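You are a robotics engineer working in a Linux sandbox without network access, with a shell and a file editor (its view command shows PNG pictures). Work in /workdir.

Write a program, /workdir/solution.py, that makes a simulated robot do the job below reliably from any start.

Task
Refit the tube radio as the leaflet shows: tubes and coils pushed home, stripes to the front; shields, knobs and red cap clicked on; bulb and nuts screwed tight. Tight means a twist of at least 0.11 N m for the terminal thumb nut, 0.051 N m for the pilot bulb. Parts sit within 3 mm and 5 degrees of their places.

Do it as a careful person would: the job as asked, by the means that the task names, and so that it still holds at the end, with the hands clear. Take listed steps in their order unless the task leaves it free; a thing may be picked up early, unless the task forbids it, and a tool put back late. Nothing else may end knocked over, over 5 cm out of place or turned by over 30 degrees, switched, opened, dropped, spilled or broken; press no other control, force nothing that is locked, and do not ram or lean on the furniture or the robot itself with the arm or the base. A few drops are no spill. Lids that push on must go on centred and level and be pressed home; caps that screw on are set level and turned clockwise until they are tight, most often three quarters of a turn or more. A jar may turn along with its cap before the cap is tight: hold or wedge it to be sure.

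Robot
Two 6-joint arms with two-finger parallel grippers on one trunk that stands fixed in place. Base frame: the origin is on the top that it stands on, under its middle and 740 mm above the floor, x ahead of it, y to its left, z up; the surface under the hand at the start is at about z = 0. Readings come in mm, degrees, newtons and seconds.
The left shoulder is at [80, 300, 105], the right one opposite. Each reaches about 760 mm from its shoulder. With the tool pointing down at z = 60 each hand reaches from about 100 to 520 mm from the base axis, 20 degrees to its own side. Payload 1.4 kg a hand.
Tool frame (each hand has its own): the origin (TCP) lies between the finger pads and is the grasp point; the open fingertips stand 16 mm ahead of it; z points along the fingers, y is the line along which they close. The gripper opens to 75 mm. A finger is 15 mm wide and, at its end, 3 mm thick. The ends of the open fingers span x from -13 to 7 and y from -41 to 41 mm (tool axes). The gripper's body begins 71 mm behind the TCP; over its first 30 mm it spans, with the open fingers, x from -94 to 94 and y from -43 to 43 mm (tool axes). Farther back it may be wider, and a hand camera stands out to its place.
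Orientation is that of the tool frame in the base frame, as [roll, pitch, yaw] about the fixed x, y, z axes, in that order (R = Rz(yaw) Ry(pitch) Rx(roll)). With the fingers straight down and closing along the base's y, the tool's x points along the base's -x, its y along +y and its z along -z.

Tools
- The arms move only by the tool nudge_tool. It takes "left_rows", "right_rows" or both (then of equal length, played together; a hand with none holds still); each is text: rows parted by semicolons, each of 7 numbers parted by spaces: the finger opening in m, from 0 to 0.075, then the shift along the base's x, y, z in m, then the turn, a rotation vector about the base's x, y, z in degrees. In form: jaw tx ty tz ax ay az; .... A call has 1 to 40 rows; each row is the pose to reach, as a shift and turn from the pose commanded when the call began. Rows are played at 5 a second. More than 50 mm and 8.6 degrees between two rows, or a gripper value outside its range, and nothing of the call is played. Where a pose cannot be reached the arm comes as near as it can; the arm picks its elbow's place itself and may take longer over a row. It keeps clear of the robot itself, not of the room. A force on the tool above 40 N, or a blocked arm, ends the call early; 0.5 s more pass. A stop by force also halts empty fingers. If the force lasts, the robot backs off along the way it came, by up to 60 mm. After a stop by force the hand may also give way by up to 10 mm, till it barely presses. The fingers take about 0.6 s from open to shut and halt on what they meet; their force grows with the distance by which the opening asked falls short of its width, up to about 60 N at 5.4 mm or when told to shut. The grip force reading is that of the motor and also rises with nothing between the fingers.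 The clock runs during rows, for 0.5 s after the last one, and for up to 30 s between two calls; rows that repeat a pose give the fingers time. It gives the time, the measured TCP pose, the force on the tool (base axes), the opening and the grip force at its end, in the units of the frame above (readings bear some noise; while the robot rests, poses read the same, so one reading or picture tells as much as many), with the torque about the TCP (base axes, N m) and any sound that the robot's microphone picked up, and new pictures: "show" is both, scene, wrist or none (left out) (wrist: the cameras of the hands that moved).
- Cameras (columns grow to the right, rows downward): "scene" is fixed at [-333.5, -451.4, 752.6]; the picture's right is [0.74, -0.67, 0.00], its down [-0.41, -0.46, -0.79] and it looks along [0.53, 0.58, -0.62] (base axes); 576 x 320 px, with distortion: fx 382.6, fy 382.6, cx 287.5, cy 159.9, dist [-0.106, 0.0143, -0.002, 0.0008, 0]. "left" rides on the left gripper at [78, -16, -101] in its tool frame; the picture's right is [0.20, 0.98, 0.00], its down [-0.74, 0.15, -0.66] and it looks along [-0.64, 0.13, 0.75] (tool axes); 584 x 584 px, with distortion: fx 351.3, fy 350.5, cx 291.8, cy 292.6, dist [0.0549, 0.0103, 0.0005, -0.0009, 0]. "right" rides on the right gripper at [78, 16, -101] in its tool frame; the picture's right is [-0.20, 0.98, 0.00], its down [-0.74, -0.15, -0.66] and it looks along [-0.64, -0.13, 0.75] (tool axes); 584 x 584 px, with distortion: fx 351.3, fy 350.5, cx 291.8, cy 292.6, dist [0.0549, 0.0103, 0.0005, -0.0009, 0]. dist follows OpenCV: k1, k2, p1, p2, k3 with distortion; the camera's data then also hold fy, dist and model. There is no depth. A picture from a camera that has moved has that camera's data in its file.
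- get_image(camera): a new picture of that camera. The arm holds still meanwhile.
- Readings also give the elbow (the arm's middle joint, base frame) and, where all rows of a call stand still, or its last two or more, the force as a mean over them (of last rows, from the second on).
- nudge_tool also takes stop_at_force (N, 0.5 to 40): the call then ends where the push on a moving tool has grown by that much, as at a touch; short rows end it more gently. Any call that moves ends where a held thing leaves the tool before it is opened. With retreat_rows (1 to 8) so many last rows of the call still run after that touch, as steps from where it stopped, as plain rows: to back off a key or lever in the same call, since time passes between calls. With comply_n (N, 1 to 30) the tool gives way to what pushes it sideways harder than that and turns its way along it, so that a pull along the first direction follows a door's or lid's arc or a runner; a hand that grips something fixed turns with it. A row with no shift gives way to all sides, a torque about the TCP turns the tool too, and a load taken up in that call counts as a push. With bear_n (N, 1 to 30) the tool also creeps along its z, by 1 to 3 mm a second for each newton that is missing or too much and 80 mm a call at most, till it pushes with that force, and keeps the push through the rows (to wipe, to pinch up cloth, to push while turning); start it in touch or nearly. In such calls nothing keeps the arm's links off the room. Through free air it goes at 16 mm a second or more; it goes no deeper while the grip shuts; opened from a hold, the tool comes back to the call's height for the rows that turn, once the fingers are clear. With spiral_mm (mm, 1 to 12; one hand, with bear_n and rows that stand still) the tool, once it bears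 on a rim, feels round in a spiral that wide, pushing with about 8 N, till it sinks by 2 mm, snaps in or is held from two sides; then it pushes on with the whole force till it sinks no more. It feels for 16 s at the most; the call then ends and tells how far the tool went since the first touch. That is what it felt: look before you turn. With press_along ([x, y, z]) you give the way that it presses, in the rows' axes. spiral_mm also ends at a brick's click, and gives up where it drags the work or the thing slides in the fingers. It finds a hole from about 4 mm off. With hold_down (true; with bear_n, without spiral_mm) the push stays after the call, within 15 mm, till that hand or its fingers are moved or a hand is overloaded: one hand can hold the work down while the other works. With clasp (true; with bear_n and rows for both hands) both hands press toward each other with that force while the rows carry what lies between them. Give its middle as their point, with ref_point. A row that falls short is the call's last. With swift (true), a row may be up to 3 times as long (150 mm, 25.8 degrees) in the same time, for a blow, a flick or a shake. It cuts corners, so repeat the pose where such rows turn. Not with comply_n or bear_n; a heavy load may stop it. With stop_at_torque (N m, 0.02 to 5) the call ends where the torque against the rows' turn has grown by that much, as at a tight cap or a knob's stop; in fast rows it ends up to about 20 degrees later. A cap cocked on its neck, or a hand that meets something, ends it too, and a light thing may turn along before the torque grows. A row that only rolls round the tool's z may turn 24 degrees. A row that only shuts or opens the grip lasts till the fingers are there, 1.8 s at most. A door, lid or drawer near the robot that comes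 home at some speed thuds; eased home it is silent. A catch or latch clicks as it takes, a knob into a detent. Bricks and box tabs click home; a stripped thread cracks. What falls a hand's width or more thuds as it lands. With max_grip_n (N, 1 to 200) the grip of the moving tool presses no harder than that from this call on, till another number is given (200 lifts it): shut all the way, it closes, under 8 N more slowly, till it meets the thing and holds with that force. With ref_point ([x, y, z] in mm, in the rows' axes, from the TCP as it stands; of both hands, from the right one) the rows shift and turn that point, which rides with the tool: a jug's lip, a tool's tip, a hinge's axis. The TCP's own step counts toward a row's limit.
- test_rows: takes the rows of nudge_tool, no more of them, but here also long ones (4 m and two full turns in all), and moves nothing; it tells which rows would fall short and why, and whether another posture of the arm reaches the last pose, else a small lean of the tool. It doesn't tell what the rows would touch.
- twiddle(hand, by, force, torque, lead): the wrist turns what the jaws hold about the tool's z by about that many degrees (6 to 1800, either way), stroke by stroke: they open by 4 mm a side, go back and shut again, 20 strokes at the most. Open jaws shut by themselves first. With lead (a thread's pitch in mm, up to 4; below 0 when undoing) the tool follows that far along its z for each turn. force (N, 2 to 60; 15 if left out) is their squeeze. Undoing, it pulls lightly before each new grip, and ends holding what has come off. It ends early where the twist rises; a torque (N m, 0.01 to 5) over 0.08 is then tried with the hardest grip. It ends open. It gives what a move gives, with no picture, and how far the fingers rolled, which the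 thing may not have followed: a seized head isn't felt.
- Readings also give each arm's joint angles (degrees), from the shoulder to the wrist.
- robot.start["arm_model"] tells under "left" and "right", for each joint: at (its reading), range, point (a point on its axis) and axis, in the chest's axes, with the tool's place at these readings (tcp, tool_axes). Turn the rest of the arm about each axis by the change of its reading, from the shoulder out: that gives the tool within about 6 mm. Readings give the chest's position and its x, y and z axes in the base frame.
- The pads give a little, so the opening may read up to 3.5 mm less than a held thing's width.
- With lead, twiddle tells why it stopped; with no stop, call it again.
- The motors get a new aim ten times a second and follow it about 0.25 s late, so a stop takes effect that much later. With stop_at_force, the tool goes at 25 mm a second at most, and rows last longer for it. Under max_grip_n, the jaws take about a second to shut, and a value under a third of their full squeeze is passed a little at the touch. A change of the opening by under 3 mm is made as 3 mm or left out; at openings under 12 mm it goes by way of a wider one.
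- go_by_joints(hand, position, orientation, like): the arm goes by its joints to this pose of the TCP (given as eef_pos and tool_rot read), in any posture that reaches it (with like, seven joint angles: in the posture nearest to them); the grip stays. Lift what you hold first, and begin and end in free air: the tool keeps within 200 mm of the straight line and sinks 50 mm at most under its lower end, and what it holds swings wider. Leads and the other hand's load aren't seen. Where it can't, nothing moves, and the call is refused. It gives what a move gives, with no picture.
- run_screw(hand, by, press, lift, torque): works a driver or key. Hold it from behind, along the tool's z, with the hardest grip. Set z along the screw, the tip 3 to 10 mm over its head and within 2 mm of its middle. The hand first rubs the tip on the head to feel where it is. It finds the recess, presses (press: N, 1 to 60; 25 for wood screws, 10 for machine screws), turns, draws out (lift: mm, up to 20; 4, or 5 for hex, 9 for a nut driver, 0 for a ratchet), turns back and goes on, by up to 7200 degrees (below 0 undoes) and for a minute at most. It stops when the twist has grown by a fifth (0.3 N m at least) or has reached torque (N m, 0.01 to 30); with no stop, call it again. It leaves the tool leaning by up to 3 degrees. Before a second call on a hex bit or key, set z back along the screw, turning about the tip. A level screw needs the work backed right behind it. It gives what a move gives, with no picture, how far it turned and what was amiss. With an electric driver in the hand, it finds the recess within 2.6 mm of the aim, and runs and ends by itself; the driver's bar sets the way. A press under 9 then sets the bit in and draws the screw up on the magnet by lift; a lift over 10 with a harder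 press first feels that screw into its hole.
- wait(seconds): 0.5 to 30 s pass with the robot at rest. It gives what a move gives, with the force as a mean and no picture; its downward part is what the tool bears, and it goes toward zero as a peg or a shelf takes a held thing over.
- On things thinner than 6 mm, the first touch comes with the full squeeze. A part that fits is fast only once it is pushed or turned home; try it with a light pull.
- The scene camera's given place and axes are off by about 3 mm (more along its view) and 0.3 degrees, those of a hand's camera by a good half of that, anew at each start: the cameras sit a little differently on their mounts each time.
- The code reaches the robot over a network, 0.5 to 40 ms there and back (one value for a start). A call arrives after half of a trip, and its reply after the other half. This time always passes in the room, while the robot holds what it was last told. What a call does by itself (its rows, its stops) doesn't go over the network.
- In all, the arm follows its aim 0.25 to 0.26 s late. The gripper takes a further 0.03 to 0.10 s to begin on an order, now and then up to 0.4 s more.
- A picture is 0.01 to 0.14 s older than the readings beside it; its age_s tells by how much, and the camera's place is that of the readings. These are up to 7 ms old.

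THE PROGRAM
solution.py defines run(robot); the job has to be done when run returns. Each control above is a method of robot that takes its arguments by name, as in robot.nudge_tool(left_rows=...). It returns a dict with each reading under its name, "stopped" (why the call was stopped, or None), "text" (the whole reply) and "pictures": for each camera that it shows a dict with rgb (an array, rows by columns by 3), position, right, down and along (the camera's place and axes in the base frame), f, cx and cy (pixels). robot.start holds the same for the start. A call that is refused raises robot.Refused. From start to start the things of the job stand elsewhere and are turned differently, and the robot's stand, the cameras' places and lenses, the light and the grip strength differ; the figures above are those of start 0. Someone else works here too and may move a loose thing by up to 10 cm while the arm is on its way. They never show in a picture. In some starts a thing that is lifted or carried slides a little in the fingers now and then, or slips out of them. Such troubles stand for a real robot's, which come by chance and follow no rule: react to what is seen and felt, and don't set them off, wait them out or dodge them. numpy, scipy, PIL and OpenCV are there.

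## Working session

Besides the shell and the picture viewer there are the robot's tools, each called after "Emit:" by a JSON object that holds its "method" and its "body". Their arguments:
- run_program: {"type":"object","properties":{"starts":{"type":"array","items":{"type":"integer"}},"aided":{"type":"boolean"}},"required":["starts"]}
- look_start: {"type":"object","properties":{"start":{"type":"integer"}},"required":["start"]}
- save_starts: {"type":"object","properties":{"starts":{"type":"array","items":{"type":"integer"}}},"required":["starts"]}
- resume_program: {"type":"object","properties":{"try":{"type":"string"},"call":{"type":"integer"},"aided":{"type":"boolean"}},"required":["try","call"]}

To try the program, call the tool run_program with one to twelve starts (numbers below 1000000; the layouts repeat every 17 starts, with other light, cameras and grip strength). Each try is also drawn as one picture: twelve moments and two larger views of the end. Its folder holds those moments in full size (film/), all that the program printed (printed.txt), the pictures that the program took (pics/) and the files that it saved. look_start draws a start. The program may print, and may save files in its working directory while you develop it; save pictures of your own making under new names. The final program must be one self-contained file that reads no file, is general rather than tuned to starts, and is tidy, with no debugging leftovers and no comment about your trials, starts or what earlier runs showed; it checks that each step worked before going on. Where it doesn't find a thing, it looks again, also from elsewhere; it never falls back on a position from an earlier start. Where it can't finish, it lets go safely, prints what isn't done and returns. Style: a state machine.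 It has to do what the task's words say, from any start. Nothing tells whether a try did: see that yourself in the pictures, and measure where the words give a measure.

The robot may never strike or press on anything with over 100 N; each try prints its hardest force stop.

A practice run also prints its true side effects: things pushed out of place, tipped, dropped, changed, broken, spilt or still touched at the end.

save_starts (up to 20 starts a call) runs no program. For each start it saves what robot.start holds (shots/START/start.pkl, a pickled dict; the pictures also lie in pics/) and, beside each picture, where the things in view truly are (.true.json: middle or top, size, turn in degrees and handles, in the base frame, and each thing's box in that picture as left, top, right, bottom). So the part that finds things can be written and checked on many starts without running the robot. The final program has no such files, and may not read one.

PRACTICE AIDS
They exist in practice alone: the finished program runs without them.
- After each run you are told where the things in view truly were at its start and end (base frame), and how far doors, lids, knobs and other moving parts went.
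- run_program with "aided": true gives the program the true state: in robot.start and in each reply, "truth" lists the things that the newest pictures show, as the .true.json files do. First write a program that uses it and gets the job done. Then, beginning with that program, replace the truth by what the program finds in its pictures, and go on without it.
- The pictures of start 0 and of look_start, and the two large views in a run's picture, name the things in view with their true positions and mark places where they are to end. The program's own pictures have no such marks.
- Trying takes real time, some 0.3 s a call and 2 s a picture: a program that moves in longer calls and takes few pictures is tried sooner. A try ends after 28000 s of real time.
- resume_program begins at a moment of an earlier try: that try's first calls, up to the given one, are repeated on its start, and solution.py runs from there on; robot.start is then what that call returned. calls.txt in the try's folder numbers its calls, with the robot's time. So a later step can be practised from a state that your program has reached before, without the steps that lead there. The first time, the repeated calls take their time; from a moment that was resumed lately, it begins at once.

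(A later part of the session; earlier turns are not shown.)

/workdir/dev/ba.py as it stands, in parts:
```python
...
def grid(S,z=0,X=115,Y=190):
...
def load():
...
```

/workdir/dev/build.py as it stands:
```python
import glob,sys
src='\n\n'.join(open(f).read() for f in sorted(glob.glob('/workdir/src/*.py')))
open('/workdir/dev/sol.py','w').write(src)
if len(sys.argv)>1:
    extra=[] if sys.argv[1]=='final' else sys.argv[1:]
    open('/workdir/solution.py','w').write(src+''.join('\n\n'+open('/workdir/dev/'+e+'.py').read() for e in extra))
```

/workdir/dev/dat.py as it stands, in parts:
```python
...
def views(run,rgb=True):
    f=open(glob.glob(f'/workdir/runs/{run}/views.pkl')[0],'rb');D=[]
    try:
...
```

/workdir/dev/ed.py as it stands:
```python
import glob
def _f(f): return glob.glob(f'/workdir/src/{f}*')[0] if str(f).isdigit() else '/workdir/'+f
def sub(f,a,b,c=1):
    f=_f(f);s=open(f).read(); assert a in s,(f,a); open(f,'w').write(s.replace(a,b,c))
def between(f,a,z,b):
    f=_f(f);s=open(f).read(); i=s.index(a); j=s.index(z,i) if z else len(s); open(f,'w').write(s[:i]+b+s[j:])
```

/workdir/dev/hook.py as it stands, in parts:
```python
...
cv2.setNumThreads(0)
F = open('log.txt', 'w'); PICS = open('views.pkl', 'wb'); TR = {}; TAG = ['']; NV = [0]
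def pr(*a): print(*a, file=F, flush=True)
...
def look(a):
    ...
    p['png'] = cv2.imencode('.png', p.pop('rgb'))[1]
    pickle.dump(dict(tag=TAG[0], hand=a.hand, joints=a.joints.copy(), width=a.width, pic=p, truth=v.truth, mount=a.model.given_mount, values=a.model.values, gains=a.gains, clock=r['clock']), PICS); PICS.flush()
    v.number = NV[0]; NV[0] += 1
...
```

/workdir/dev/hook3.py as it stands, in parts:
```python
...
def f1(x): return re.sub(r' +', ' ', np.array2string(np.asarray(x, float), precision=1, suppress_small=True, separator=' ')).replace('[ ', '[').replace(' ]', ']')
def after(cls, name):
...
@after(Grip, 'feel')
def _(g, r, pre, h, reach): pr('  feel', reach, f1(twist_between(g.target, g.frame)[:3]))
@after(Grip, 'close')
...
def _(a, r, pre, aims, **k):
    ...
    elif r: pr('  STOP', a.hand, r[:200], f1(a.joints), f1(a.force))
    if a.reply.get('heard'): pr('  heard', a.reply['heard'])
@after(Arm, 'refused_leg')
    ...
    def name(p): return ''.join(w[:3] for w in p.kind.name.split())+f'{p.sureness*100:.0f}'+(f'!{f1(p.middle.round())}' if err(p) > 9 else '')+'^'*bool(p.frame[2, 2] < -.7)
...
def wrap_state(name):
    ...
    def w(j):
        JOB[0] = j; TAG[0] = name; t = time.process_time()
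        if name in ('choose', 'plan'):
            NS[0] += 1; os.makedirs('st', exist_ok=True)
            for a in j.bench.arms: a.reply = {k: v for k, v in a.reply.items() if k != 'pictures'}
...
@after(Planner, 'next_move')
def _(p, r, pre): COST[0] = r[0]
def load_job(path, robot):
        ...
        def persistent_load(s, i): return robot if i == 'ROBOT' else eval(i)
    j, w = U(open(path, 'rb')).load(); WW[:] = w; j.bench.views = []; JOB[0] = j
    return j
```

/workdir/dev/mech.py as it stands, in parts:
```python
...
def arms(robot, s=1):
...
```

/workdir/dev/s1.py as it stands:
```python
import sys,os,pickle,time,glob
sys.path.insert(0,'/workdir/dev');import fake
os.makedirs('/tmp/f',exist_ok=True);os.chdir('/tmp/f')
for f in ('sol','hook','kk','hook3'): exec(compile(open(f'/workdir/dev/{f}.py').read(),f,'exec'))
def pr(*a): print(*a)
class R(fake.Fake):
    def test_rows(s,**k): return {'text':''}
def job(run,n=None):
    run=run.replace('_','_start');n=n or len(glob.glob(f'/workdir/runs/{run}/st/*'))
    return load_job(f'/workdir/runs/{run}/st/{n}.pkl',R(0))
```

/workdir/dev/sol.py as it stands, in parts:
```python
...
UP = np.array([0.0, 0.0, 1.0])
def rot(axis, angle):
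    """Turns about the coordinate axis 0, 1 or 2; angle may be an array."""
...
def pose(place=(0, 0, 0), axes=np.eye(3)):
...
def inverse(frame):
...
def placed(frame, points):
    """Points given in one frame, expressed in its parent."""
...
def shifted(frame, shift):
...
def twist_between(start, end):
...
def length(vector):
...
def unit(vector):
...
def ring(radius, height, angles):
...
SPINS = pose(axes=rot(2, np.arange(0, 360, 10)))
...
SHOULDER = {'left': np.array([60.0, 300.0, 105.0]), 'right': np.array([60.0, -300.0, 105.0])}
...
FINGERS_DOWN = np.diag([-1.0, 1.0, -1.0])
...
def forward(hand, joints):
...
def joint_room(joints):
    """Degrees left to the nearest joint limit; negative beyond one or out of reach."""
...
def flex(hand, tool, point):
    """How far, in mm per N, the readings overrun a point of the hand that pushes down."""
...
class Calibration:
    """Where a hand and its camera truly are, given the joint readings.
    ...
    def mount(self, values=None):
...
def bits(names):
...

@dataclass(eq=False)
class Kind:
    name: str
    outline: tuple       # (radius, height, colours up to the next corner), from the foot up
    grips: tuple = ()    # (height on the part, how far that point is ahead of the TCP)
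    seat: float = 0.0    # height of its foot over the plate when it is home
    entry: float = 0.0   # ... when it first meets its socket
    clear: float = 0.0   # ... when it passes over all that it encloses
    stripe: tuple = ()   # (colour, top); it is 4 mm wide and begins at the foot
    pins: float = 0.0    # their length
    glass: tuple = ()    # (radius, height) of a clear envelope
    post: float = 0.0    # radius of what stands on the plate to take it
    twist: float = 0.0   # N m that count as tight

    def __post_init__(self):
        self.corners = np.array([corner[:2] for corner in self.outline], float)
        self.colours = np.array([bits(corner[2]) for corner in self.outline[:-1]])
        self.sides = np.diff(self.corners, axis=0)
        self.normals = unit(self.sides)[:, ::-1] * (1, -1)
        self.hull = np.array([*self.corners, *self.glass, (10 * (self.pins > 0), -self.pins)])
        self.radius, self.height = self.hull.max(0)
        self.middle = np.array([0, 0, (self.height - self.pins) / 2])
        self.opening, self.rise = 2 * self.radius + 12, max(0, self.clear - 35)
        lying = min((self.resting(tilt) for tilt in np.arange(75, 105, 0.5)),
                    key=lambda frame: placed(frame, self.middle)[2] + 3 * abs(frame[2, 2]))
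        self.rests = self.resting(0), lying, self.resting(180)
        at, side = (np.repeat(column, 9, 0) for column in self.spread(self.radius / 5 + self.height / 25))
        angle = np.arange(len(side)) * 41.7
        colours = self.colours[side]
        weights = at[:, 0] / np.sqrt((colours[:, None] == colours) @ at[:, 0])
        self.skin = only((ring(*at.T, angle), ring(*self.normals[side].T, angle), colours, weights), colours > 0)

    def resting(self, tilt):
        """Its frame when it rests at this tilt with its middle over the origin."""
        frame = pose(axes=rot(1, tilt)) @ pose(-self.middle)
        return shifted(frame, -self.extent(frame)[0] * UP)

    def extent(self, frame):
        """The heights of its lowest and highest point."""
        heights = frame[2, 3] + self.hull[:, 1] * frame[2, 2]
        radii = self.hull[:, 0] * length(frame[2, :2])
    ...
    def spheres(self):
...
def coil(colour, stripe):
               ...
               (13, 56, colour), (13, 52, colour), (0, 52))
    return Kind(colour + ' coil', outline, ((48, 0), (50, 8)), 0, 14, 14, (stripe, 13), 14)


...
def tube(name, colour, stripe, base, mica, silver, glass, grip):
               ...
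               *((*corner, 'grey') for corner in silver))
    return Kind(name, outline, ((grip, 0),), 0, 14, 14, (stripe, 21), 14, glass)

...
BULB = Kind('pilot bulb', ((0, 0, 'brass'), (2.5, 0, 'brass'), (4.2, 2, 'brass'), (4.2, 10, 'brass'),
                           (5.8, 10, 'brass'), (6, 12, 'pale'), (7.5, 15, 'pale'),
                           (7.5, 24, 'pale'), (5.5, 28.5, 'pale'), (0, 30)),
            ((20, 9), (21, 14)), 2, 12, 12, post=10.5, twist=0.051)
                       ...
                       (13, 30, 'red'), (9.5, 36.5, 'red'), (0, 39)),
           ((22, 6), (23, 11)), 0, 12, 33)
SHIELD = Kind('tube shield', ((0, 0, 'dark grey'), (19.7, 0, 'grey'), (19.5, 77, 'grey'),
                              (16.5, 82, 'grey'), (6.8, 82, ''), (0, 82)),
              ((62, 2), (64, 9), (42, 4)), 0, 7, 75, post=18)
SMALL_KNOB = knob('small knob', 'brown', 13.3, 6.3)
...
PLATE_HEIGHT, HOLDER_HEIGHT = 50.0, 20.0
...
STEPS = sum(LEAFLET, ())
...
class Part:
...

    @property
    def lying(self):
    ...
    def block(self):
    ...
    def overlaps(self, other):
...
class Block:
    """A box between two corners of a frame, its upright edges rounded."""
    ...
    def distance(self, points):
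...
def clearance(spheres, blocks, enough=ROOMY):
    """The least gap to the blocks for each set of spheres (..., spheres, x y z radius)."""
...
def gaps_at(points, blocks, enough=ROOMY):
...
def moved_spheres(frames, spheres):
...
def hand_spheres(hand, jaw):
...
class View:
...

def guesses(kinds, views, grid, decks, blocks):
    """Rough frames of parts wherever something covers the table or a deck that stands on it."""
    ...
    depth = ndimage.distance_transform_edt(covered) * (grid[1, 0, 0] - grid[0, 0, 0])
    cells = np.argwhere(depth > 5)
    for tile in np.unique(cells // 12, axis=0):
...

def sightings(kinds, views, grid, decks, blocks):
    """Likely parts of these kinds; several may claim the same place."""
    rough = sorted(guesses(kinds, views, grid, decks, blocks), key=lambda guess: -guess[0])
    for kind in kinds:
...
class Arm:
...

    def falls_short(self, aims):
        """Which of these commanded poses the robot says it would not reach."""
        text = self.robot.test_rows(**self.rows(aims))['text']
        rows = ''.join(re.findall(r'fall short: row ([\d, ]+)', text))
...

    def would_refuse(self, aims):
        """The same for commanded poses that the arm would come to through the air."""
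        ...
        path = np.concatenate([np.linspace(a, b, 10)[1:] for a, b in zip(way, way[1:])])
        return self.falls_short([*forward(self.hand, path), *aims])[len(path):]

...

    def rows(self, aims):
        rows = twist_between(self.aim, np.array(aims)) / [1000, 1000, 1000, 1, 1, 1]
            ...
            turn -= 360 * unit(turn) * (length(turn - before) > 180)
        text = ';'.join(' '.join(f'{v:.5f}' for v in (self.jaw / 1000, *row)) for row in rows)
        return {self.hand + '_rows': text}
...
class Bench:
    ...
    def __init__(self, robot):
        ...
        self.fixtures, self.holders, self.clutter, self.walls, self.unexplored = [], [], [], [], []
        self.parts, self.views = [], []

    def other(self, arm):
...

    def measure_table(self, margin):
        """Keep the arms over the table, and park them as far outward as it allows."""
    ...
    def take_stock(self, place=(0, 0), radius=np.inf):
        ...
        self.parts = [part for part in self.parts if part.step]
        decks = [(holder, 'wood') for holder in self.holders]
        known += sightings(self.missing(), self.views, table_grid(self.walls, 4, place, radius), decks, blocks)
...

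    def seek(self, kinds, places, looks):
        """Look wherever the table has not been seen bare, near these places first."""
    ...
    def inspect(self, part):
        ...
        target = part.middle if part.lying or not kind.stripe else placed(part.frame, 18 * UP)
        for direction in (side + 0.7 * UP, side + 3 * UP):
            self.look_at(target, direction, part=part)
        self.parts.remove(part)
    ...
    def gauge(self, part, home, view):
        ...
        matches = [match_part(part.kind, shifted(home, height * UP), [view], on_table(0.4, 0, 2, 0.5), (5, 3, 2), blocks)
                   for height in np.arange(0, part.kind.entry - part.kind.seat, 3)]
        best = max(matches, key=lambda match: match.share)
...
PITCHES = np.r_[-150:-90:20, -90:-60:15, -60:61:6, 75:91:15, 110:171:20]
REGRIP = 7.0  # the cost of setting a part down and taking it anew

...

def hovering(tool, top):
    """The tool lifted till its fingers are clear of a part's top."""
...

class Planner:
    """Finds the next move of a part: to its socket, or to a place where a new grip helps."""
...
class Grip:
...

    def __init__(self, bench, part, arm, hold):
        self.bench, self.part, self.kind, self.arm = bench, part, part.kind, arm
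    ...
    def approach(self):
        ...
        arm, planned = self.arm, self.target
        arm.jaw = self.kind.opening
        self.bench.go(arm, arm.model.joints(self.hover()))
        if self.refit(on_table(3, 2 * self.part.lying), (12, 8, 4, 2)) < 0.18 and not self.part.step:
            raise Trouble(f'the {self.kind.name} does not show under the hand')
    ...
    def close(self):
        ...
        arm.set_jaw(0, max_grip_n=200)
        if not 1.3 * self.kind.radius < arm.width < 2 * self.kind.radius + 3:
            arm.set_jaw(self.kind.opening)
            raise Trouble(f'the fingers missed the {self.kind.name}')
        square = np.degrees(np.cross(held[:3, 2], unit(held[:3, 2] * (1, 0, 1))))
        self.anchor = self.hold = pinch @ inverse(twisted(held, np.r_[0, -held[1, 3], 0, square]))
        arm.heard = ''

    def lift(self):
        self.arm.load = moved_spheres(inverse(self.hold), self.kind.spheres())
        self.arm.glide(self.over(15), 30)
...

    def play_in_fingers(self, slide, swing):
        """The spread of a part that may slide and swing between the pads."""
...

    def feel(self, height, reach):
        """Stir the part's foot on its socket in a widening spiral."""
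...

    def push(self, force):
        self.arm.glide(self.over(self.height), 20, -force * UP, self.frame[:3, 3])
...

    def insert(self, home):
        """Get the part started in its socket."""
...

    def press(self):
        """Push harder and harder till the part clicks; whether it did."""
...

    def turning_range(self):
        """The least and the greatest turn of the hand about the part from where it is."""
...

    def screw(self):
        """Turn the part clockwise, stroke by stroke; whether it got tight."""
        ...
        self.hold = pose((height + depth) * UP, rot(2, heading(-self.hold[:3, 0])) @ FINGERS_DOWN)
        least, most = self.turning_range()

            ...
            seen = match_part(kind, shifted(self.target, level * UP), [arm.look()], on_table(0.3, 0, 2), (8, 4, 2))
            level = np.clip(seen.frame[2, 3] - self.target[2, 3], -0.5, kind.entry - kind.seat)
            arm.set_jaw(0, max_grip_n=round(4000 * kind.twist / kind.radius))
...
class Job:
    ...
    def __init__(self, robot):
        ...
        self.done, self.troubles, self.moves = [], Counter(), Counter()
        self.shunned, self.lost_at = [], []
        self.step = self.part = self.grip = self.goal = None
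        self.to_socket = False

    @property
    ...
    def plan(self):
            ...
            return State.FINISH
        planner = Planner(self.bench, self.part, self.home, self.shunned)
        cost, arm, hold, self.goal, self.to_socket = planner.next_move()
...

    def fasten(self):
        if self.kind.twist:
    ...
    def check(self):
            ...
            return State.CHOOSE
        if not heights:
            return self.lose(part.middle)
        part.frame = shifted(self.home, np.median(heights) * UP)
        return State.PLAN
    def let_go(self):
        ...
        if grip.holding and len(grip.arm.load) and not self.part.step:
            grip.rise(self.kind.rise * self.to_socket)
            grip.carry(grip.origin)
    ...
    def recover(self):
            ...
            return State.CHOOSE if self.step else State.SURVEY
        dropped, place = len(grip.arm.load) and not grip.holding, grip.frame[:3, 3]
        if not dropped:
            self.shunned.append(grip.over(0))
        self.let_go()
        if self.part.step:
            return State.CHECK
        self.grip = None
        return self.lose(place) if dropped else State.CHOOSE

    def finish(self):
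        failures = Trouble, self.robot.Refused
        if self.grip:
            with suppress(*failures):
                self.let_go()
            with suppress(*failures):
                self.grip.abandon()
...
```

```bash
cd /workdir/dev; cat > /tmp/e.py <<'E'
import sys; sys.path.insert(0,'/workdir/dev')
from ed import *
between(70,"REGRIP = 7.0","def hovering",'''SIDE_PITCHES = np.r_[-120:-59:12, 60:121:12]
REGRIP = 7.0  # the cost of setting a part down and taking it anew


@lru_cache(None)
def holds(kind):
    """All holds, and the cost of their grips; the dear ones only serve to free a part."""
    grips = [(*grip, PITCHES, rank / 4) for rank, grip in enumerate(kind.grips)]
    grips += [(height, 4, SIDE_PITCHES, REGRIP) for height in kind.side_grips]
    tools = [pose(height * UP, rot(1, -pitches) @ FINGERS_DOWN) @ pose(-depth * UP)
             for height, depth, pitches, _ in grips]
    costs = [np.full(len(pitches), cost) for *_, pitches, cost in grips]
    return SPINS[:, None] @ np.concatenate(tools), np.concatenate(costs)


''')
between(70,"class Planner:",None,'''@dataclass
class Move:
    cost: float
    arm: Arm
    hold: np.ndarray
    opening: float
    goal: np.ndarray
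    to_socket: bool


class Planner:
    """Finds the next move of a part: to its socket, or to a place where a new grip helps.

    Its frames are the part's present one, the socket and any free places; each has a table.
    """
    # For parts in tight spots: slack, turn of the hand from square, added opening, cost.
    SQUEEZES = ((2, 0, -4, 4), (4, 0, -7, 12), *((1, sign * turn, turn * 0.6, 3 + turn / 8)
                                                 for turn in (14, 28, 42) for sign in (-1, 1)))

    def __init__(self, bench, part, home, shunned, regrip):
        """shunned: tool poses at which something went wrong."""
        self.bench, self.part, self.kind = bench, part, part.kind
        self.shunned, self.regrip = shunned, regrip
        self.holds, self.grip_costs = holds(self.kind)
        self.blocks = {arm: bench.blocks(arm, part) for arm in bench.arms}
        self.fastening = np.array([fastening_costs(arm, self.kind, home, self.holds) for arm in bench.arms])
        self.frames = [part.frame, home]
        self.tables = [self.costs(part.frame), self.costs(home, self.kind.rise)]
        self.squeezes = np.zeros((*self.fastening.shape, 4))
        if not (self.kind.pins or part.step):
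            self.fastening = np.minimum(self.fastening, REGRIP + np.min(self.costs(home) + self.fastening))
        self.fastening[..., self.grip_costs >= REGRIP] = np.inf

    def tools(self, frame, turn=0.0):
        tools = frame @ self.holds
        return pose(tools[..., :3, 3], rot(2, turn) @ tools[..., :3, :3])

    def costs(self, frame, rise=0.0, squeeze=(0, 0, 0, 0)):
        slack, turn, wider, extra = squeeze
        top, tools = self.kind.extent(frame)[1] + rise, self.tools(frame, turn)
        extra = extra + self.grip_costs
        for tool in self.shunned:
            alike = np.sum(tools[..., :3, :3] * tool[:3, :3], (-1, -2)) > 2.8
            extra = extra + 5 * alike * (length(tools[..., :3, 3] - tool[:3, 3]) < 50)
        opening = min(self.kind.opening + wider, 75)
        if turn:
            fingers = moved_spheres(tools, hand_spheres('left', round(opening)))
            extra = np.where(clearance(fingers, [self.part.block()]) > 2, extra, np.inf)
        return np.array([access_costs(arm, tools, top, opening, blocks, slack) + extra
                         for arm, blocks in self.blocks.items()], np.float32)

    def add_squeezes(self):
        for squeeze in self.SQUEEZES:
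            if self.part.lying or not squeeze[1]:
                costs = self.costs(self.part.frame, 0, squeeze)
                self.squeezes[costs < self.tables[0]] = squeeze
                self.tables[0] = np.minimum(self.tables[0], costs)

    def add_stations(self):
        """Free places on the table, each with the ways in which the part may rest there."""
        spots = np.mgrid[80:520:20, -640:641:20, 25:26].reshape(3, -1).T.astype(float)
        room = np.minimum(gaps_at(spots, self.bench.blocks(None, self.part), 100.0),
                          gaps_at(spots, stand_blocks(self.bench.stand) + self.bench.walls, 200.0) - 30)
        reach = [length((spots - shoulder)[:, :2]) for shoulder in SHOULDER.values()]
        awkward = [np.abs(distance - 330) / 8 for distance in (*reach, np.max(reach, 0))]
        upright, lying, _ = self.kind.rests
        rests = [upright] if self.kind is not BULB else []
        if self.part.frame[2, 2] < 0.7:
            rests += list(SPINS[::4] @ lying)
        for unease in awkward * 3:
            best = np.argmax(room - unease - 1000 * (room < self.kind.height / 2 + 15))
            if room[best] >= self.kind.height / 2 + 15:
                self.frames += [pose(spots[best] * [1, 1, 0]) @ rest for rest in rests]
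                self.tables += [self.costs(frame) + shortfall(room[best], 100, 50)
                                for frame in self.frames[len(self.tables):]]
                room[length(spots - spots[best]) < 110] = 0

    def turns(self, costs):
        """The costs for each turn of a striped part about its axis; others need only the best."""
        if self.kind.stripe:
            return np.array([np.roll(costs, -turn, 1) for turn in range(len(SPINS))])
        return costs.min(1, keepdims=True)[None]

    def cheapest(self):
        """The least cost to the end, and the table entries at which its first move begins and ends."""
        if self.part.step:
            total = self.tables[0] + self.fastening
            return total.min(), *[(0, *np.unravel_index(np.argmin(total), total.shape))] * 2
        ahead = self.turns(self.tables[1] + self.fastening)[0]
        target, turn = np.ones(ahead.shape, int), np.zeros(ahead.shape, int)
        for index in list(range(2, len(self.frames))) * 3:
            there = self.turns(self.tables[index])
            through = there + self.regrip + (there + ahead).min((1, 2, 3), keepdims=True)
            least = through.min(0)
            better = least < ahead
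            target[better], turn[better], ahead[better] = index, through[:, better].argmin(0), least[better]
        total = self.tables[0] + ahead
        arm, spin, hold = np.unravel_index(np.argmin(total), total.shape)
        index, turn = (table[arm, spin % table.shape[1], hold] for table in (target, turn))
        last = (spin + turn) % len(SPINS) if self.kind.stripe else np.argmin(self.tables[index][arm, :, hold])
        return total.min(), (0, arm, spin, hold), (index, arm, last, hold)

    def tool(self, entry):
        return self.tools(self.frames[entry[0]], self.squeezes[entry[1:]][1] * (entry[0] == 0))[entry[2:]]

    def objection(self, entry):
        """The added cost if the robot would not take the hand there, close by, or push from there."""
        arm, frame, tool = self.bench.arms[entry[1]], self.frames[entry[0]], self.tool(entry)
        hover = hovering(tool, self.kind.extent(frame)[1] + self.kind.rise * (entry[0] == 1))
        push = -25 * UP * bool(entry[0] == 1 or self.part.step) * (not self.kind.twist)
        self.bench.park(self.bench.other(arm))
        aims = [arm.aim_for(near) for near in (hover, tool, *shifted(tool, ring(5, 0, np.arange(0, 360, 90))))]
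        refused = arm.would_refuse([*aims, arm.aim_for(tool, push, frame[:3, 3])], self.kind.opening)
        return np.inf if refused[:2].any() else refused[2:] @ (3, 3, 3, 3, 6)

    def next_move(self):
        """The first move of the cheapest way to the socket; None if there is no way."""
        asked, least = set(), np.min(self.tables[1] + self.fastening)
        resorts = [self.add_squeezes] + [self.add_stations] * (not self.part.step)
        while len(asked) < 400:
            cost, first, last = self.cheapest()
            if resorts and not cost < least + self.regrip * (1 + (self.kind is BULB)):
                resorts.pop(0)()
            elif not np.isfinite(cost):
                break
            elif {first, last} <= asked:
                opening = min(self.kind.opening + self.squeezes[first[1:]][2], 75)
                return Move(cost, self.bench.arms[first[1]], inverse(self.part.frame) @ self.tool(first), opening,
                            self.frames[last[0]] @ SPINS[last[2] - first[2]], last[0] < 2)
            else:
                for entry in {first, last} - asked:
                    self.tables[entry[0]][entry[1:]] += self.objection(entry)
                    asked.add(entry)
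        return None
''')
sub(30,"    seat: float = 0.0 ","    seat: float = 0.0 ")
sub(30,"    twist: float = 0.0   # N m that count as tight\n","    twist: float = 0.0   # N m that count as tight\n    side_grips: tuple = ()  # more heights at which it can be taken from the side\n")
sub(30,"0, 14, 14, (stripe, 13), 14)","0, 14, 14, (stripe, 13), 14,\n                side_grips=(8, 28))")
sub(30,"(stripe, 21), 14, glass)","(stripe, 21), 14, glass, side_grips=(14, grip - 14))")
sub(30,"0, 7, 75, post=18)","0, 7, 75, post=18, side_grips=(10, 26, 72))")
sub(30,"((22, 6), (23, 11)), 0, 12, 33)","((22, 6), (23, 11)), 0, 12, 33, side_grips=(8,))")
# arm: opening for the oracle
sub(60,"def rows(self, aims):","def rows(self, aims, jaw=None):")
sub(60,"(self.jaw / 1000, *row)","((jaw or self.jaw) / 1000, *row)")
sub(60,"def falls_short(self, aims):","def falls_short(self, aims, jaw=None):")
sub(60,"self.robot.test_rows(**self.rows(aims))","self.robot.test_rows(**self.rows(aims, jaw))")
sub(60,"def would_refuse(self, aims):","def would_refuse(self, aims, jaw):")
sub(60,"*aims])[len(path):]","*aims], jaw)[len(path):]")
# grip
between(80,"    def __init__(self, bench, part, arm, hold):","    @property",'''    def __init__(self, bench, part, move):
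        self.bench, self.part, self.kind = bench, part, part.kind
        self.move, self.arm = move, move.arm
        self.origin = self.target = part.frame
        self.anchor = self.hold = move.hold  # anchor: as it was taken, or last slipped or touched
        self.depth_doubt = 3.0               # how far it may be off along the camera's sight

''')
sub(80,"        arm.jaw = self.kind.opening\n","        arm.jaw = self.move.opening\n")
sub(80,"if self.refit(on_table(3, 2 * self.part.lying), (12, 8, 4, 2)) < 0.18 and not self.part.step:","if self.refit(on_table(2.5, 2 * self.part.lying, 0.6), (12, 8, 4, 2)) < (0.1 if self.part.step else 0.17):")
sub(80,"if not 1.3 * self.kind.radius < arm.width < 2 * self.kind.radius + 3:\n            arm.set_jaw(self.kind.opening)","if not 1.2 * self.kind.radius < arm.width < 2 * self.kind.radius + 3:\n            arm.set_jaw(self.move.opening)")
sub(80,"        square = np.degrees(np.cross(held[:3, 2], unit(held[:3, 2] * (1, 0, 1))))\n","        square = np.cross(held[:3, 2], unit(held[:3, 2] * (1, 0, 1)))\n        square = unit(square) * np.degrees(np.arcsin(length(square)))\n")
between(80,"    def play_in_fingers","    def measure",'''    def sight_axes(self, point):
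        """The tool's axes, turned about its y till z runs from the camera to a point of the part."""
        x, _, z = placed(inverse(self.hold), point) - self.arm.model.mount()[:3, 3]
        return self.arm.tool[:3, :3] @ rot(1, np.degrees(np.arctan2(x, z)))

    def play_in_fingers(self, slide, swing):
        """The spread of a part that may slide and swing between the pads."""
        axes = self.sight_axes(self.kind.middle)
        shifts, turns = axes * (slide, 0.5, min(slide, self.depth_doubt)), axes * (0.6, swing, 0.6)
        lever = placed(self.frame, self.kind.middle) - self.arm.tool[:3, 3]
        return np.block([[shifts, np.radians(np.cross(turns.T, lever).T)], [np.zeros((3, 3)), turns]])

''')
sub(80,"        arm.set_jaw(self.kind.opening)\n        arm.load = arm.load[:0]","        arm.set_jaw(self.move.opening if self.target is self.origin else self.kind.opening)\n        arm.load = arm.load[:0]")
between(80,"    def feel(self","    def push(self",'''    def feel(self, reach, force):
        """Stir the part's foot on its socket in a widening spiral."""
        offsets = ring(np.linspace(0, reach, 9 * reach + 10), 0, 40 * np.arange(9 * reach + 10))
        drags = 0.12 * offsets + 0.25 * force * offsets / np.maximum(length(offsets), 1.5)[:, None]
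        tool, foot = self.over(self.height - 3), placed(self.frame, -self.kind.pins * UP)
        self.arm.play([self.arm.aim_for(shifted(tool, offset), drag - force * UP, foot)
                       for offset, drag in zip(offsets, drags)])

''')
between(80,"    def insert(self","    def press(self",'''    def started(self, give=0.0):
        """Whether the part has sunk into its socket by more than the arm's give."""
        gap, aside = self.kind.gap, length((self.frame - self.target)[:2, 3])
        return self.clicked or self.height < gap - max(2.8, 0.28 * gap) - give and aside < 3.5 + give

    def touched(self, missed):
        """Correct the hold by the height at which the part stands on its socket. If it has missed
        the hole, it was most likely misjudged along the camera's sight."""
        ray = self.sight_axes((0, 0, 0))[:, 2]
        way = UP + 8 * missed * ray * ray[2]
        if length((self.frame - self.target)[:2, 3]) < 6:
            shift = way * np.clip(self.kind.gap - self.height, -5, 5) / (way[2] + 0.2)
            self.anchor = self.hold = inverse(shifted(self.frame, shift)) @ self.arm.tool
            self.depth_doubt = 0.4

    def insert(self, home):
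        """Get the part started in its socket; a touch beside the hole shows how high the rim is."""
        kind, arm, gap = self.kind, self.arm, self.kind.gap
        self.sight(home)
        if kind.stripe and not self.part.stripe_seen:
            raise Trouble(f'the stripe of the {kind.name} does not show')
        if self.height > kind.clear - kind.seat > gap:
            self.line_up(kind.clear - kind.seat + 5, 1)
        arm.heard, give = '', 0.05 + 1.2 * flex(arm.hand, self.over(gap), home[:3, 3])
        attempts = [(4, 0, 0), (0, 0, 0), (0, 2, 1), (0, 3, 3), (0, 2, 5), (4, 0, 0), (0, 4, 2), (0, 3, 6), (0, 6, 4)]
        for aside, reach, weight in attempts[kind is not BULB:]:
            arm.glide(self.over(gap + 12))
            self.sight(shifted(home, (aside, 0, 0)))
            self.line_up(gap + 3, 0.45 + aside / 5)
            arm.glide(self.over(gap - 4), 20)
            if reach:
                self.feel(reach, weight)
            for force in (5,) if aside else (5, 8, 11, 14):
                self.push(force)
                if self.started(0.5 + give * force):
                    return
            self.ease()
            if self.started(aside / 4):
                return
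            self.touched(not aside)
        raise Trouble(f'the {kind.name} does not go into its place')

''')
between(80,"    def turning_range","    def screw",'''    def furthest_turn(self, way):
        """How far the hand can turn about the part from where it is."""
        arm, turns = self.arm, way * np.arange(8, 241, 8)
        joints = arm.model.joints(self.target @ pose(axes=rot(2, turns)) @ self.hold)
        joints = joints[np.logical_and.accumulate(joint_room(joints) > 3)]
        if not len(joints):
            return 0
        free = arm.room(joints, self.bench.blocks(arm, self.part), self.kind.opening)[:, 0] > 3
        free &= ~arm.falls_short(forward(arm.hand, joints), self.kind.opening)
        return way * 8 * np.logical_and.accumulate(free).sum()

''')
sub(80,"least, most = self.turning_range()","least, most = self.furthest_turn(-1), self.furthest_turn(1)")
sub(80,"-0.5, kind.entry - kind.seat)","-0.5, kind.gap)")
sub(65,"np.arange(0, part.kind.entry - part.kind.seat, 3)","np.arange(0, part.kind.gap, 3)")
sub(30,"        self.opening, self.rise = 2 * self.radius + 12, max(0, self.clear - 35)","        self.opening, self.rise = 2 * self.radius + 12, max(0, self.clear - 35)\n        self.gap = self.entry - self.seat")
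# job
sub(90,"        self.step = self.part = self.grip = self.goal = None\n        self.to_socket = False\n","        self.step = self.part = self.grip = None\n")
between(90,"        planner = Planner(","    def fasten(self)",'''        regrip = REGRIP + max(0, self.moves[self.step] - 6)
        move = Planner(self.bench, self.part, self.home, self.shunned, regrip).next_move()
        if move is None:
            raise Trouble(f'no hand gets at the {self.kind.name}')
        self.grip = Grip(self.bench, self.part, move)
        return State.PICK

    def pick(self):
        grip, part = self.grip, self.part
        if not grip.approach():
            return State.PLAN
        grip.take()
        if not part.step:
            grip.lift()
            return State.INSERT if grip.move.to_socket else State.SET_DOWN
        grip.target = shifted(grip.target, (self.home - grip.target)[2, 3] * UP)
        if part.fastenings and not part.fast and grip.height > 0.6 * self.kind.gap:
            grip.insert(pose(self.home[:3, 3], grip.target[:3, :3]))
        return State.FASTEN

    def set_down(self):
        self.grip.carry(self.grip.move.goal)
        self.grip.set_down()
        self.grip.release()
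        self.grip = None
        return State.INSPECT

    def insert(self):
        grip, move = self.grip, self.grip.move
        grip.carry(move.goal, self.kind.rise)
        grip.insert(move.goal)
        self.part.step = self.step
        if self.kind.pins or grip.clicked or fastening_costs(grip.arm, self.kind, move.goal, move.hold) <= REGRIP:
            return State.FASTEN
        grip.ease()
        grip.release()
        return State.CHECK

''')
sub(90,"grip.rise(self.kind.rise * self.to_socket)","grip.rise(self.kind.rise * grip.move.to_socket)")
E
python /tmp/e.py; python build.py; grep -n "self.goal\|to_socket\|planned" ../src/* hook3.py
```

```text
../src/70_planning.py:65:    to_socket: bool
../src/80_handling.py:51:        """Hover over the part; False if it lies otherwise than planned."""
../src/80_handling.py:52:        arm, planned = self.arm, self.target
../src/80_handling.py:57:        change = twist_between(planned, self.target)
../src/90_job.py:115:            return State.INSERT if grip.move.to_socket else State.SET_DOWN
../src/90_job.py:172:            grip.rise(self.kind.rise * grip.move.to_socket)
hook3.py:83:        if name == 'plan' and j.grip: h = j.grip.hold; pr('MOVE', j.kind.name, clock(), f'cost {COST[0]:.1f}', j.grip.arm.hand, 'pitch', round(np.degrees(np.arctan2(-h[2, 0], -h[2, 2]))), f1(j.part.middle), '->', f1(j.goal[:3, 3]), j.to_socket, f'cpu {time.process_time()-t:.1f}')
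```

```bash
cd /workdir/dev; cat > /tmp/e.py <<'E'
import sys; sys.path.insert(0,'/workdir/dev')
from ed import *
between(70,"    def cheapest(self)",None,'''    def look_ahead(self):
        """For each hold: the least cost to the end, and the frame and turn to go to first."""
        ahead = self.fastening if self.part.step else self.turns(self.tables[1] + self.fastening)[0]
        target, turn = np.full(ahead.shape, int(not self.part.step)), np.zeros(ahead.shape, int)
        for index in list(range(2, len(self.frames))) * 3:
            there = self.turns(self.tables[index])
            through = there + self.regrip + (there + ahead).min((1, 2, 3), keepdims=True)
            least = through.min(0)
            better = least < ahead
            target[better], turn[better], ahead[better] = index, through[:, better].argmin(0), least[better]
        return [np.broadcast_to(table, self.fastening.shape) for table in (ahead, target, turn)]

    def cheapest(self, ahead, target, turn):
        """The least cost to the end, and the table entries at which its first move begins and ends."""
        total = self.tables[0] + ahead
        arm, spin, hold = best = np.unravel_index(np.argmin(total), total.shape)
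        if self.kind.stripe or self.part.step:
            spin = (spin + turn[best]) % len(SPINS)
        else:
            spin = np.argmin(self.tables[target[best]][arm, :, hold])
        return total.min(), (0, *best), (target[best], arm, spin, hold)

    def hand_at(self, entry):
        """The arm, tool pose and opening that a table entry stands for."""
        _, turn, wider, _ = self.squeezes[entry[1:]] * (entry[0] == 0)
        tool = self.tools(self.frames[entry[0]], turn)[entry[2:]]
        return self.bench.arms[entry[1]], tool, min(self.kind.opening + wider, 75)

    def objection(self, entry):
        """The added cost if the robot would not take the hand there, close by, or push from there."""
        (arm, tool, opening), frame = self.hand_at(entry), self.frames[entry[0]]
        hover = hovering(tool, self.kind.extent(frame)[1] + self.kind.rise * (entry[0] == 1))
        push = -25 * UP * bool(entry[0] == 1 or self.part.step) * (not self.kind.twist)
        self.bench.park(self.bench.other(arm))
        aims = [arm.aim_for(near) for near in (hover, tool, *shifted(tool, ring(5, 0, np.arange(0, 360, 90))))]
        refused = arm.would_refuse([*aims, arm.aim_for(tool, push, frame[:3, 3])], opening)
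        return np.inf if refused[:2].any() else refused[2:] @ (3, 3, 3, 3, 6)

    def next_move(self):
        """The first move of the cheapest way to the socket; None if there is no way."""
        good = np.min(self.tables[1] + self.fastening) + self.regrip * (1 + (self.kind is BULB))
        resorts = [self.add_squeezes] + [self.add_stations] * (not self.part.step)
        objections, outlook = {}, self.look_ahead()
        while len(objections) < 400:
            cost, first, last = self.cheapest(*outlook)
            if resorts and not cost < good:
                resorts.pop(0)()
                outlook = self.look_ahead()
            elif not np.isfinite(cost):
                break
            elif first in objections and last in objections:
                arm, tool, opening = self.hand_at(first)
                goal = self.frames[last[0]] @ SPINS[last[2] - first[2]]
                return Move(cost, arm, inverse(self.part.frame) @ tool, opening, goal, last[0] < 2)
            else:
                entry = last if first in objections else first
                objections[entry] = self.objection(entry)
                self.tables[entry[0]][entry[1:]] += objections[entry]
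                if entry[0] and objections[entry]:
                    outlook = self.look_ahead()
        return None
''')
sub(90,"grip.insert(pose(self.home[:3, 3], grip.target[:3, :3]))","grip.insert(self.home)")
sub(80,"""square]))
        arm.heard = ''
""","""square]))
        if self.part.lying:
            self.origin = self.target = self.frame
        arm.heard = ''
""")
# deck search and phantoms
sub(65,"        self.parts, self.views = [], []\n","        self.parts, self.phantoms, self.views = [], [], []\n        self.strays = set()  # kinds that may have fallen on the chassis\n")
between(65,"        decks = [(holder, 'wood')","    def seek(self",'''        grid = table_grid(self.walls, 4, place, radius)
        known += sightings(self.missing(), self.views, covered_spots(self.views, grid, self.holders), blocks)
        plate = np.where(self.fixtures[0].distance(grid + UP)[..., None] < 0, grid + PLATE_HEIGHT * UP, np.nan)
        known += [part for part in sightings(self.strays & set(self.missing()), self.views, plate, blocks)
                  if part.sureness > 0.33]
        for surplus, least in ((False, 0.27), (True, 0.38)):
            for part in sorted(known, key=lambda part: -part.sureness):
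                rivals = self.parts + [other for other in self.phantoms if part.sureness < other.sureness + 0.1]
                if part.sureness > least and (surplus or self.missing()[part.kind]):
                    if not any(part.overlaps(other) for other in rivals):
                        self.parts.append(part)

''')
between(44,"def guesses(","    cells = np.argwhere",'''def covered_spots(views, grid, holders):
    """The grid laid over the table and the holders; NaN where they show bare."""
    spots, ground = grid.astype(float), np.full(grid.shape[:2], bits('table'))
    for holder in holders:
        over = holder.distance(grid + UP) < 0
        spots[over, 2], ground[over] = HOLDER_HEIGHT, bits('table wood')
    return np.where(colour_share(views, spots + 7 * UP, ground)[..., None] < 0.55, spots, np.nan)


def guesses(kinds, views, spots, blocks):
    """Rough frames of parts that rest on a grid of spots 4 mm apart."""
    covered = np.isfinite(spots[..., 0])
    covered[covered] = gaps_at(spots[covered] + 7 * UP, blocks) > 4
    depth = ndimage.distance_transform_edt(covered) * 4 * bool(kinds)
''')
sub(44,"def sightings(kinds, views, grid, decks, blocks):","def sightings(kinds, views, spots, blocks):")
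sub(44,"guesses(kinds, views, grid, decks, blocks), key","guesses(kinds, views, spots, blocks), key")
sub(65,"        for direction in (side + 0.7 * UP, side + 3 * UP):\n","        for direction in (side + 0.7 * UP, side + 3 * UP, 0.9 * UP - side)[:2 + (kind is SHIELD and part.lying)]:\n")
sub(90,"            self.shunned, self.lost_at = [], []\n            return","            self.shunned, self.lost_at, bench.phantoms = [], [], []\n            return")
sub(90,'''        if not heights:
            return self.lose(part.middle)''','''        if not heights:
            bench.strays.add(self.kind)
            return self.lose(part.middle)''')
between(90,"        dropped, place = len(grip","    def finish",'''        dropped, place = len(grip.arm.load) and not grip.holding, grip.frame[:3, 3]
        if dropped:
            self.bench.strays.add(self.kind)
        else:
            self.shunned.append(grip.over(0))
        self.let_go()
        if self.part.step:
            return State.CHECK
        self.grip = None
        if grip.missed and self.part.sureness < 0.42 and self.troubles[self.step] > 1:
            self.bench.phantoms.append(self.part)
            return self.lose(self.part.middle)
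        return self.lose(place) if dropped else State.CHOOSE

''')
sub(80,"along the camera's sight\n\n","along the camera's sight\n        self.missed = False                  # whether the hand did not find it\n\n")
sub(80,"""else 0.17):
""","""else 0.17):
            self.missed = True
""")
sub(80,"""            arm.set_jaw(self.move.opening)
            raise""","""            arm.set_jaw(self.move.opening)
            self.missed = True
            raise""")
sub(90,"            bench.views = []\n            bench.explore()","            bench.views, bench.phantoms = [], []\n            bench.explore()")
# hooks
sub('dev/hook.py',"PICS = open('views.pkl', 'wb'); ","")
sub('dev/hook.py',"    pickle.dump(dict(tag","    PICS = open(f'views{NV[0]//30:02d}.pkl', 'ab')\n    pickle.dump(dict(tag")
sub('dev/hook.py',"PICS.flush()","PICS.close()")
between('dev/dat.py',"    f=open(glob.glob(f'/workdir/runs/{run}/views.pkl')","    if rgb:",'''    D=[]
    for f in sorted(glob.glob(f'/workdir/runs/{run}/views*.pkl')):
        f=open(f,'rb')
        try:
            while 1: D.append(pickle.load(f))
        except (EOFError,pickle.UnpicklingError): pass
''')
sub('dev/hook3.py',"f1(j.goal[:3, 3]), j.to_socket, f'cpu","f1(j.grip.move.goal[:3, 3]), j.grip.move.to_socket, f'wider {j.grip.move.opening-j.kind.opening:.0f} cpu")
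sub('dev/hook3.py',"COST[0] = r[0]","COST[0] = r and r.cost\n@after(Planner, 'objection')\ndef _(p, r, pre, e):\n    if r: a, t, o = p.hand_at(e); pr('   objection', r, *map(int, e), f1(a.room(a.model.joints(t), [], o)[1]))\n@after(Grip, 'touched')\ndef _(g, r, pre, m): pr('  touched', f1((g.frame-g.arm.tool@inverse(pre[0]))[:3, 3]))")
sub('dev/hook3.py',"def _(g, r, pre, h, reach): pr('  feel', reach,","def _(g, r, pre, reach, w): pr('  feel', reach, w,")
sub('dev/hook3.py',"    if a.reply.get('heard')","    if not r and a.aim is not aims[-1]: pr('  SHORT', a.hand, f1(twist_between(a.aim, aims[-1])), f1(a.joints))\n    if a.reply.get('heard')")
sub('dev/hook3.py',"JOB[0] = j\n    return j","JOB[0] = j\n    j.bench.__dict__.setdefault('strays', set()); j.bench.__dict__.setdefault('phantoms', [])\n    return j")
E
python /tmp/e.py; python build.py; cat > p3.py <<'E'
exec(open('/workdir/dev/s1.py').read())
def dry(j,tag):
    """kinematic run through all steps"""
    global pr
    b=j.bench;out=[];t0=time.time();keep=pr;pr=lambda *a:None
    b.walls=b.walls[:3]+[Block(pose(), (-2000, -2000, -500), (-60, 2000, 200))]
    for a in b.arms: a.joints=a.parked;a.aim=forward(a.hand,a.parked);a.trim=np.zeros(3);a.width=a.jaw=60
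    for step in STEPS:
        k=step[0];j.step=step;home=j.home;c=b.loose(k)
        if not c: out.append(k.name[:3]+':?');b.parts.append(Part(k,home,1,step=step));continue
        p=c[0];o=k.name.split()[-1][:4]+':'
        for i in range(6):
            t=time.time();m=Planner(b,p,home,[],REGRIP+max(0,2*i-4)).next_move()
            if m is None: o+=f'FAIL{p.middle}';break
            a,h,F=m.arm,m.hold,m.goal
            pit=np.degrees(np.arctan2(-h[2,0],-h[2,2]));o+=f'{a.hand[0].upper()}{pit:.0f}'+(f'[{m.cost:.0f}]' if i==0 and m.cost>3 else '')+(f'w{m.opening-k.opening:.0f}' if m.opening!=k.opening else '')+(f'({time.time()-t:.0f}s)' if time.time()-t>8 else '')
            a.jaw=a.width=m.opening
            def go(T,bl,tag):
                q=a.model.joints(T) if T.shape==(4,4) else T;r=''
                try: a.route(q,bl)
                except Trouble: r=' NOROUTE'+tag
                a.joints=q;a.aim=forward(a.hand,q);return r
            o+=go(hovering(p.frame@h,k.extent(p.frame)[1]),b.blocks(a),'1')
            if not p.step:
                a.load=moved_spheres(inverse(h),k.spheres());a.width=2*k.radius
                o+=go(hovering(F@h,k.extent(F)[1]+m.to_socket*k.rise),b.blocks(a,p),'2');a.load=np.zeros((0,4));a.jaw=a.width=k.opening
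            p.frame=F;o+=go(a.parked,b.blocks(a),'3')
            if m.to_socket and (p.step or k.pins or fastening_costs(a,k,F,h)<=REGRIP): break
            p.step=step if m.to_socket else None;o+='>' if m.to_socket else ('^' if F[2,2]>.7 else '_')+f'({F[0,3]:.0f},{F[1,3]:.0f})'
        p.frame=home;p.step=step
        if re.search(r'FAIL|NOR|\[\d\d|[(w]',o.split(':')[1]): out.append(o)
    print(tag,f'{time.time()-t0:.0f}s',' '.join(out),flush=True);pr=keep
def truth_job(n):
    j=job('024_51',1);b=j.bench;T=pickle.load(open('/workdir/dev/LAY.pkl','rb'))[n]
    def tframe(t):
        k=K[t['name']];c=np.array(t['centre'])
        if t['tilt']<45: return pose((c[0],c[1],t['foot_top_z'][0]+k.pins),rot(2,t['yaw']+90))
        return pose((c[0],c[1],0),rot(2,t['yaw']+(90 if k.pins else 180)))@k.rests[1]
    for a in b.arms: a.model.values=Calibration.EXPECTED.copy()
    b.parts=[Part(K[t['name']],tframe(t),1,True) for t in T if t['name'] in K];b.stand=pose()
    c=[t['centre'] for t in T if t['name']=='radio chassis'][0];C=b.chassis=pose((c[0]+2,c[1],50))
    return j,b,T,c,C
if __name__=='__main__':
    for r in sys.argv[1:]: dry(job(r,1),r)
E
export OMP_NUM_THREADS=1 OPENBLAS_NUM_THREADS=1; (python p3.py 024_5{1,2,3,4,5} > /tmp/o1 2>&1 & python p3.py 024_5{6,7,8,9} > /tmp/o2 2>&1; wait); cat /tmp/o1 /tmp/o2
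```

```text
024_51 8s bulb:R75[10]>L-0 cap:R78[15]w8>L12 shie:R-42[8]^(120,80)L18 shie:L-60[8]^(140,620)L18
024_52 8s coil:R-48[8]^(240,-180)L24 shie:R-42[12]^(240,-180)L24 shie:L-60[9]^(140,620)L18
024_53 6s knob:L-24[33] coil:R-54[13]^(140,-100)L6 shie:R75[10]>L12
024_54 8s bulb:R-60[12]>R-0 cap:L-90[15]_(317,519)L75>R12 shie:R130[15]_(179,-606)R54 shie:R-110[13]_(299,-546)R54
024_55 6s nut:L-12[8]^(300,520)L-0 bulb:R75[10]>R-0 shie:R-60[10]^(140,-620)R18
024_56 7s cap:L-90[13]_(198,513)L54>L12 shie:R-60[7]^(260,-40)L18 tub:?
024_57 7s cap:R90[13]_(278,-553)R54 shie:R75[12]>R12 shie:R-54[9]^(140,-620)R18 tube:L12[7]^(200,80)R12
024_58 7s cap:R-78[20]w8_(61,-620)R54 shie:R-110[13]_(273,-480)R54 shie:R-90[13]_(169,-626)R54
024_59 7s bulb:R75[10]>L-0 shie:R-60[9]^(160,-60)L18 shie:L-42[8]^(140,620)L18
```

```bash
cd /workdir/dev; grep -m3 "stock" ../runs/024_start56/log.txt | cut -c1-330; grep -m1 "^stand" ../runs/024_start56/log.txt; python - <<'E'
import pickle
T=pickle.load(open('/workdir/dev/LAY.pkl','rb'))
print([(t['name'],t['centre']) for t in T[5] if 'shield' in t['name'] or 'chassis' in t['name']])
for n in range(17): print(n,len(T[n]),end='; ')
E
cat > smoke.py <<'E'
exec(open('/workdir/dev/s1.py').read())
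import off
pr=lambda *a:None
# stock with strays on real pictures
from dat import views
run='015_start44';j=job('024_51',1);b=j.bench;C,M,_=pickle.load(open(f'/workdir/runs/{run}/cal.pkl','rb'));b.chassis=C;b.fixtures=chassis_blocks(C)
for a in b.arms: a.model.values,a.model.covariance=M[a.hand]
D=views(run);V=[]
for d in D:
    m=Calibration(d['hand'],d['mount']);m.values=M[d['hand']][0];V.append(View(d['pic'],m,d['joints'],d['width'],[x for x in D if x['hand']==d['hand']][-1]['gains']))
b.views=V;b.holders=[];b.clutter=[];b.walls=table_walls(V,25)
for k in set(k for k,_ in STEPS):
    grid=table_grid(b.walls,4,C[:3,3],190);t=time.time()
    plate = np.where(b.fixtures[0].distance(grid + UP)[..., None] < 0, grid + PLATE_HEIGHT * UP, np.nan)
    P=sorted(sightings({k},V,plate,b.fixtures),key=lambda p:-p.sureness)[:3];print(k.name,round(time.time()-t),[(round(float(p.sureness),2),f1(placed(inverse(C),p.middle).round()),p.lying*1) for p in P])
E
export OMP_NUM_THREADS=1 OPENBLAS_NUM_THREADS=1; python smoke.py 2>&1 | sed 's/np.int64//g'
```

```text
  stock +pilbul79 +smakno78 +thunut78 +thunut78 +larkno77 +redcoi77 +smakno77 +yelcoi75 +slitub74 +slitub72 +redcap71 +blucoi69 +rectub64 +powtub59 +powtub57 +tubshi56 missing ['tube shield']
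  stock +thunut83 +thunut81 -thunut78 -thunut78 missing ['tube shield']
  stock +thunut84 -thunut81 missing ['tube shield']
stand [-0.3 -0.2] clutter [('[484. 162.]', '[88. 44.]'), ('[663. -308.4]', '[61.3 83.]'), ('[660. 870.]', '[68. 60.]')] leaflet [76. 213. 150.] holders ['[73. 110.2]', '[35.2 116.5]']
[('tube shield', [485.0, 185.0, 20.0]), ('tube shield', [284.0, -130.0, 20.0]), ('radio chassis', [325.0, 260.0, 53.0])]
0 23; 1 23; 2 24; 3 20; 4 18; 5 24; 6 20; 7 18; 8 18; 9 18; 10 23; 11 19; 12 25; 13 23; 14 26; 15 21; 16 23; pilot bulb 1 [(0.14, '[57. -20. 15.]', (0)), (0.14, '[48. -28. 8.]', (1)), (0.13, '[58. -31. 8.]', (1))]
yellow coil 1 [(0.1, '[-5. -1. 17.]', (1)), (0.1, '[-4. -0. 17.]', (1)), (0.09, '[-6. -1. 17.]', (1))]
slim tube 1 [(0.15, '[100. 26. 44.]', (0)), (0.14, '[-70. 168. 44.]', (0)), (0.13, '[-66. -47. 44.]', (0))]
small knob 2 [(0.2, '[66. 139. 10.]', (0)), (0.19, '[61. 47. 12.]', (1)), (0.18, '[57. 64. 10.]', (0))]
thumb nut 1 [(0.2, '[9. -4. 11.]', (1)), (0.18, '[-12. -10. 11.]', (1)), (0.18, '[9. 0. 11.]', (1))]
red coil 1 [(0.1, '[-5. 141. 17.]', (1)), (0.1, '[-5. 130. 17.]', (1)), (0.09, '[-5. 142. 17.]', (1))]
rectifier tube 2 [(0.24, '[93. 31. 57.]', (0)), (0.18, '[93. 37. 57.]', (0)), (0.17, '[96. 84. 57.]', (0))]
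red cap 2 [(0.15, '[-93. 126. 13.]', (1)), (0.14, '[-1. 155. 13.]', (1)), (0.14, '[-105. 131. 13.]', (1))]
blue coil 1 [(0.11, '[-8. -149. 17.]', (1)), (0.11, '[0. -163. 17.]', (1)), (0.1, '[-7. -140. 17.]', (1))]
tube shield 3 [(0.22, '[-65. 69. 20.]', (1)), (0.19, '[64. -5. 20.]', (1)), (0.19, '[-68. -109. 20.]', (1))]
power tube 2 [(0.16, '[93. 22. 56.]', (0)), (0.15, '[95. 20. 56.]', (0)), (0.15, '[-43. 161. 56.]', (0))]
large knob 2 [(0.16, '[63. -173. 18.]', (1)), (0.13, '[53. -42. 10.]', (0)), (0.13, '[63. -160. 18.]', (1))]
```

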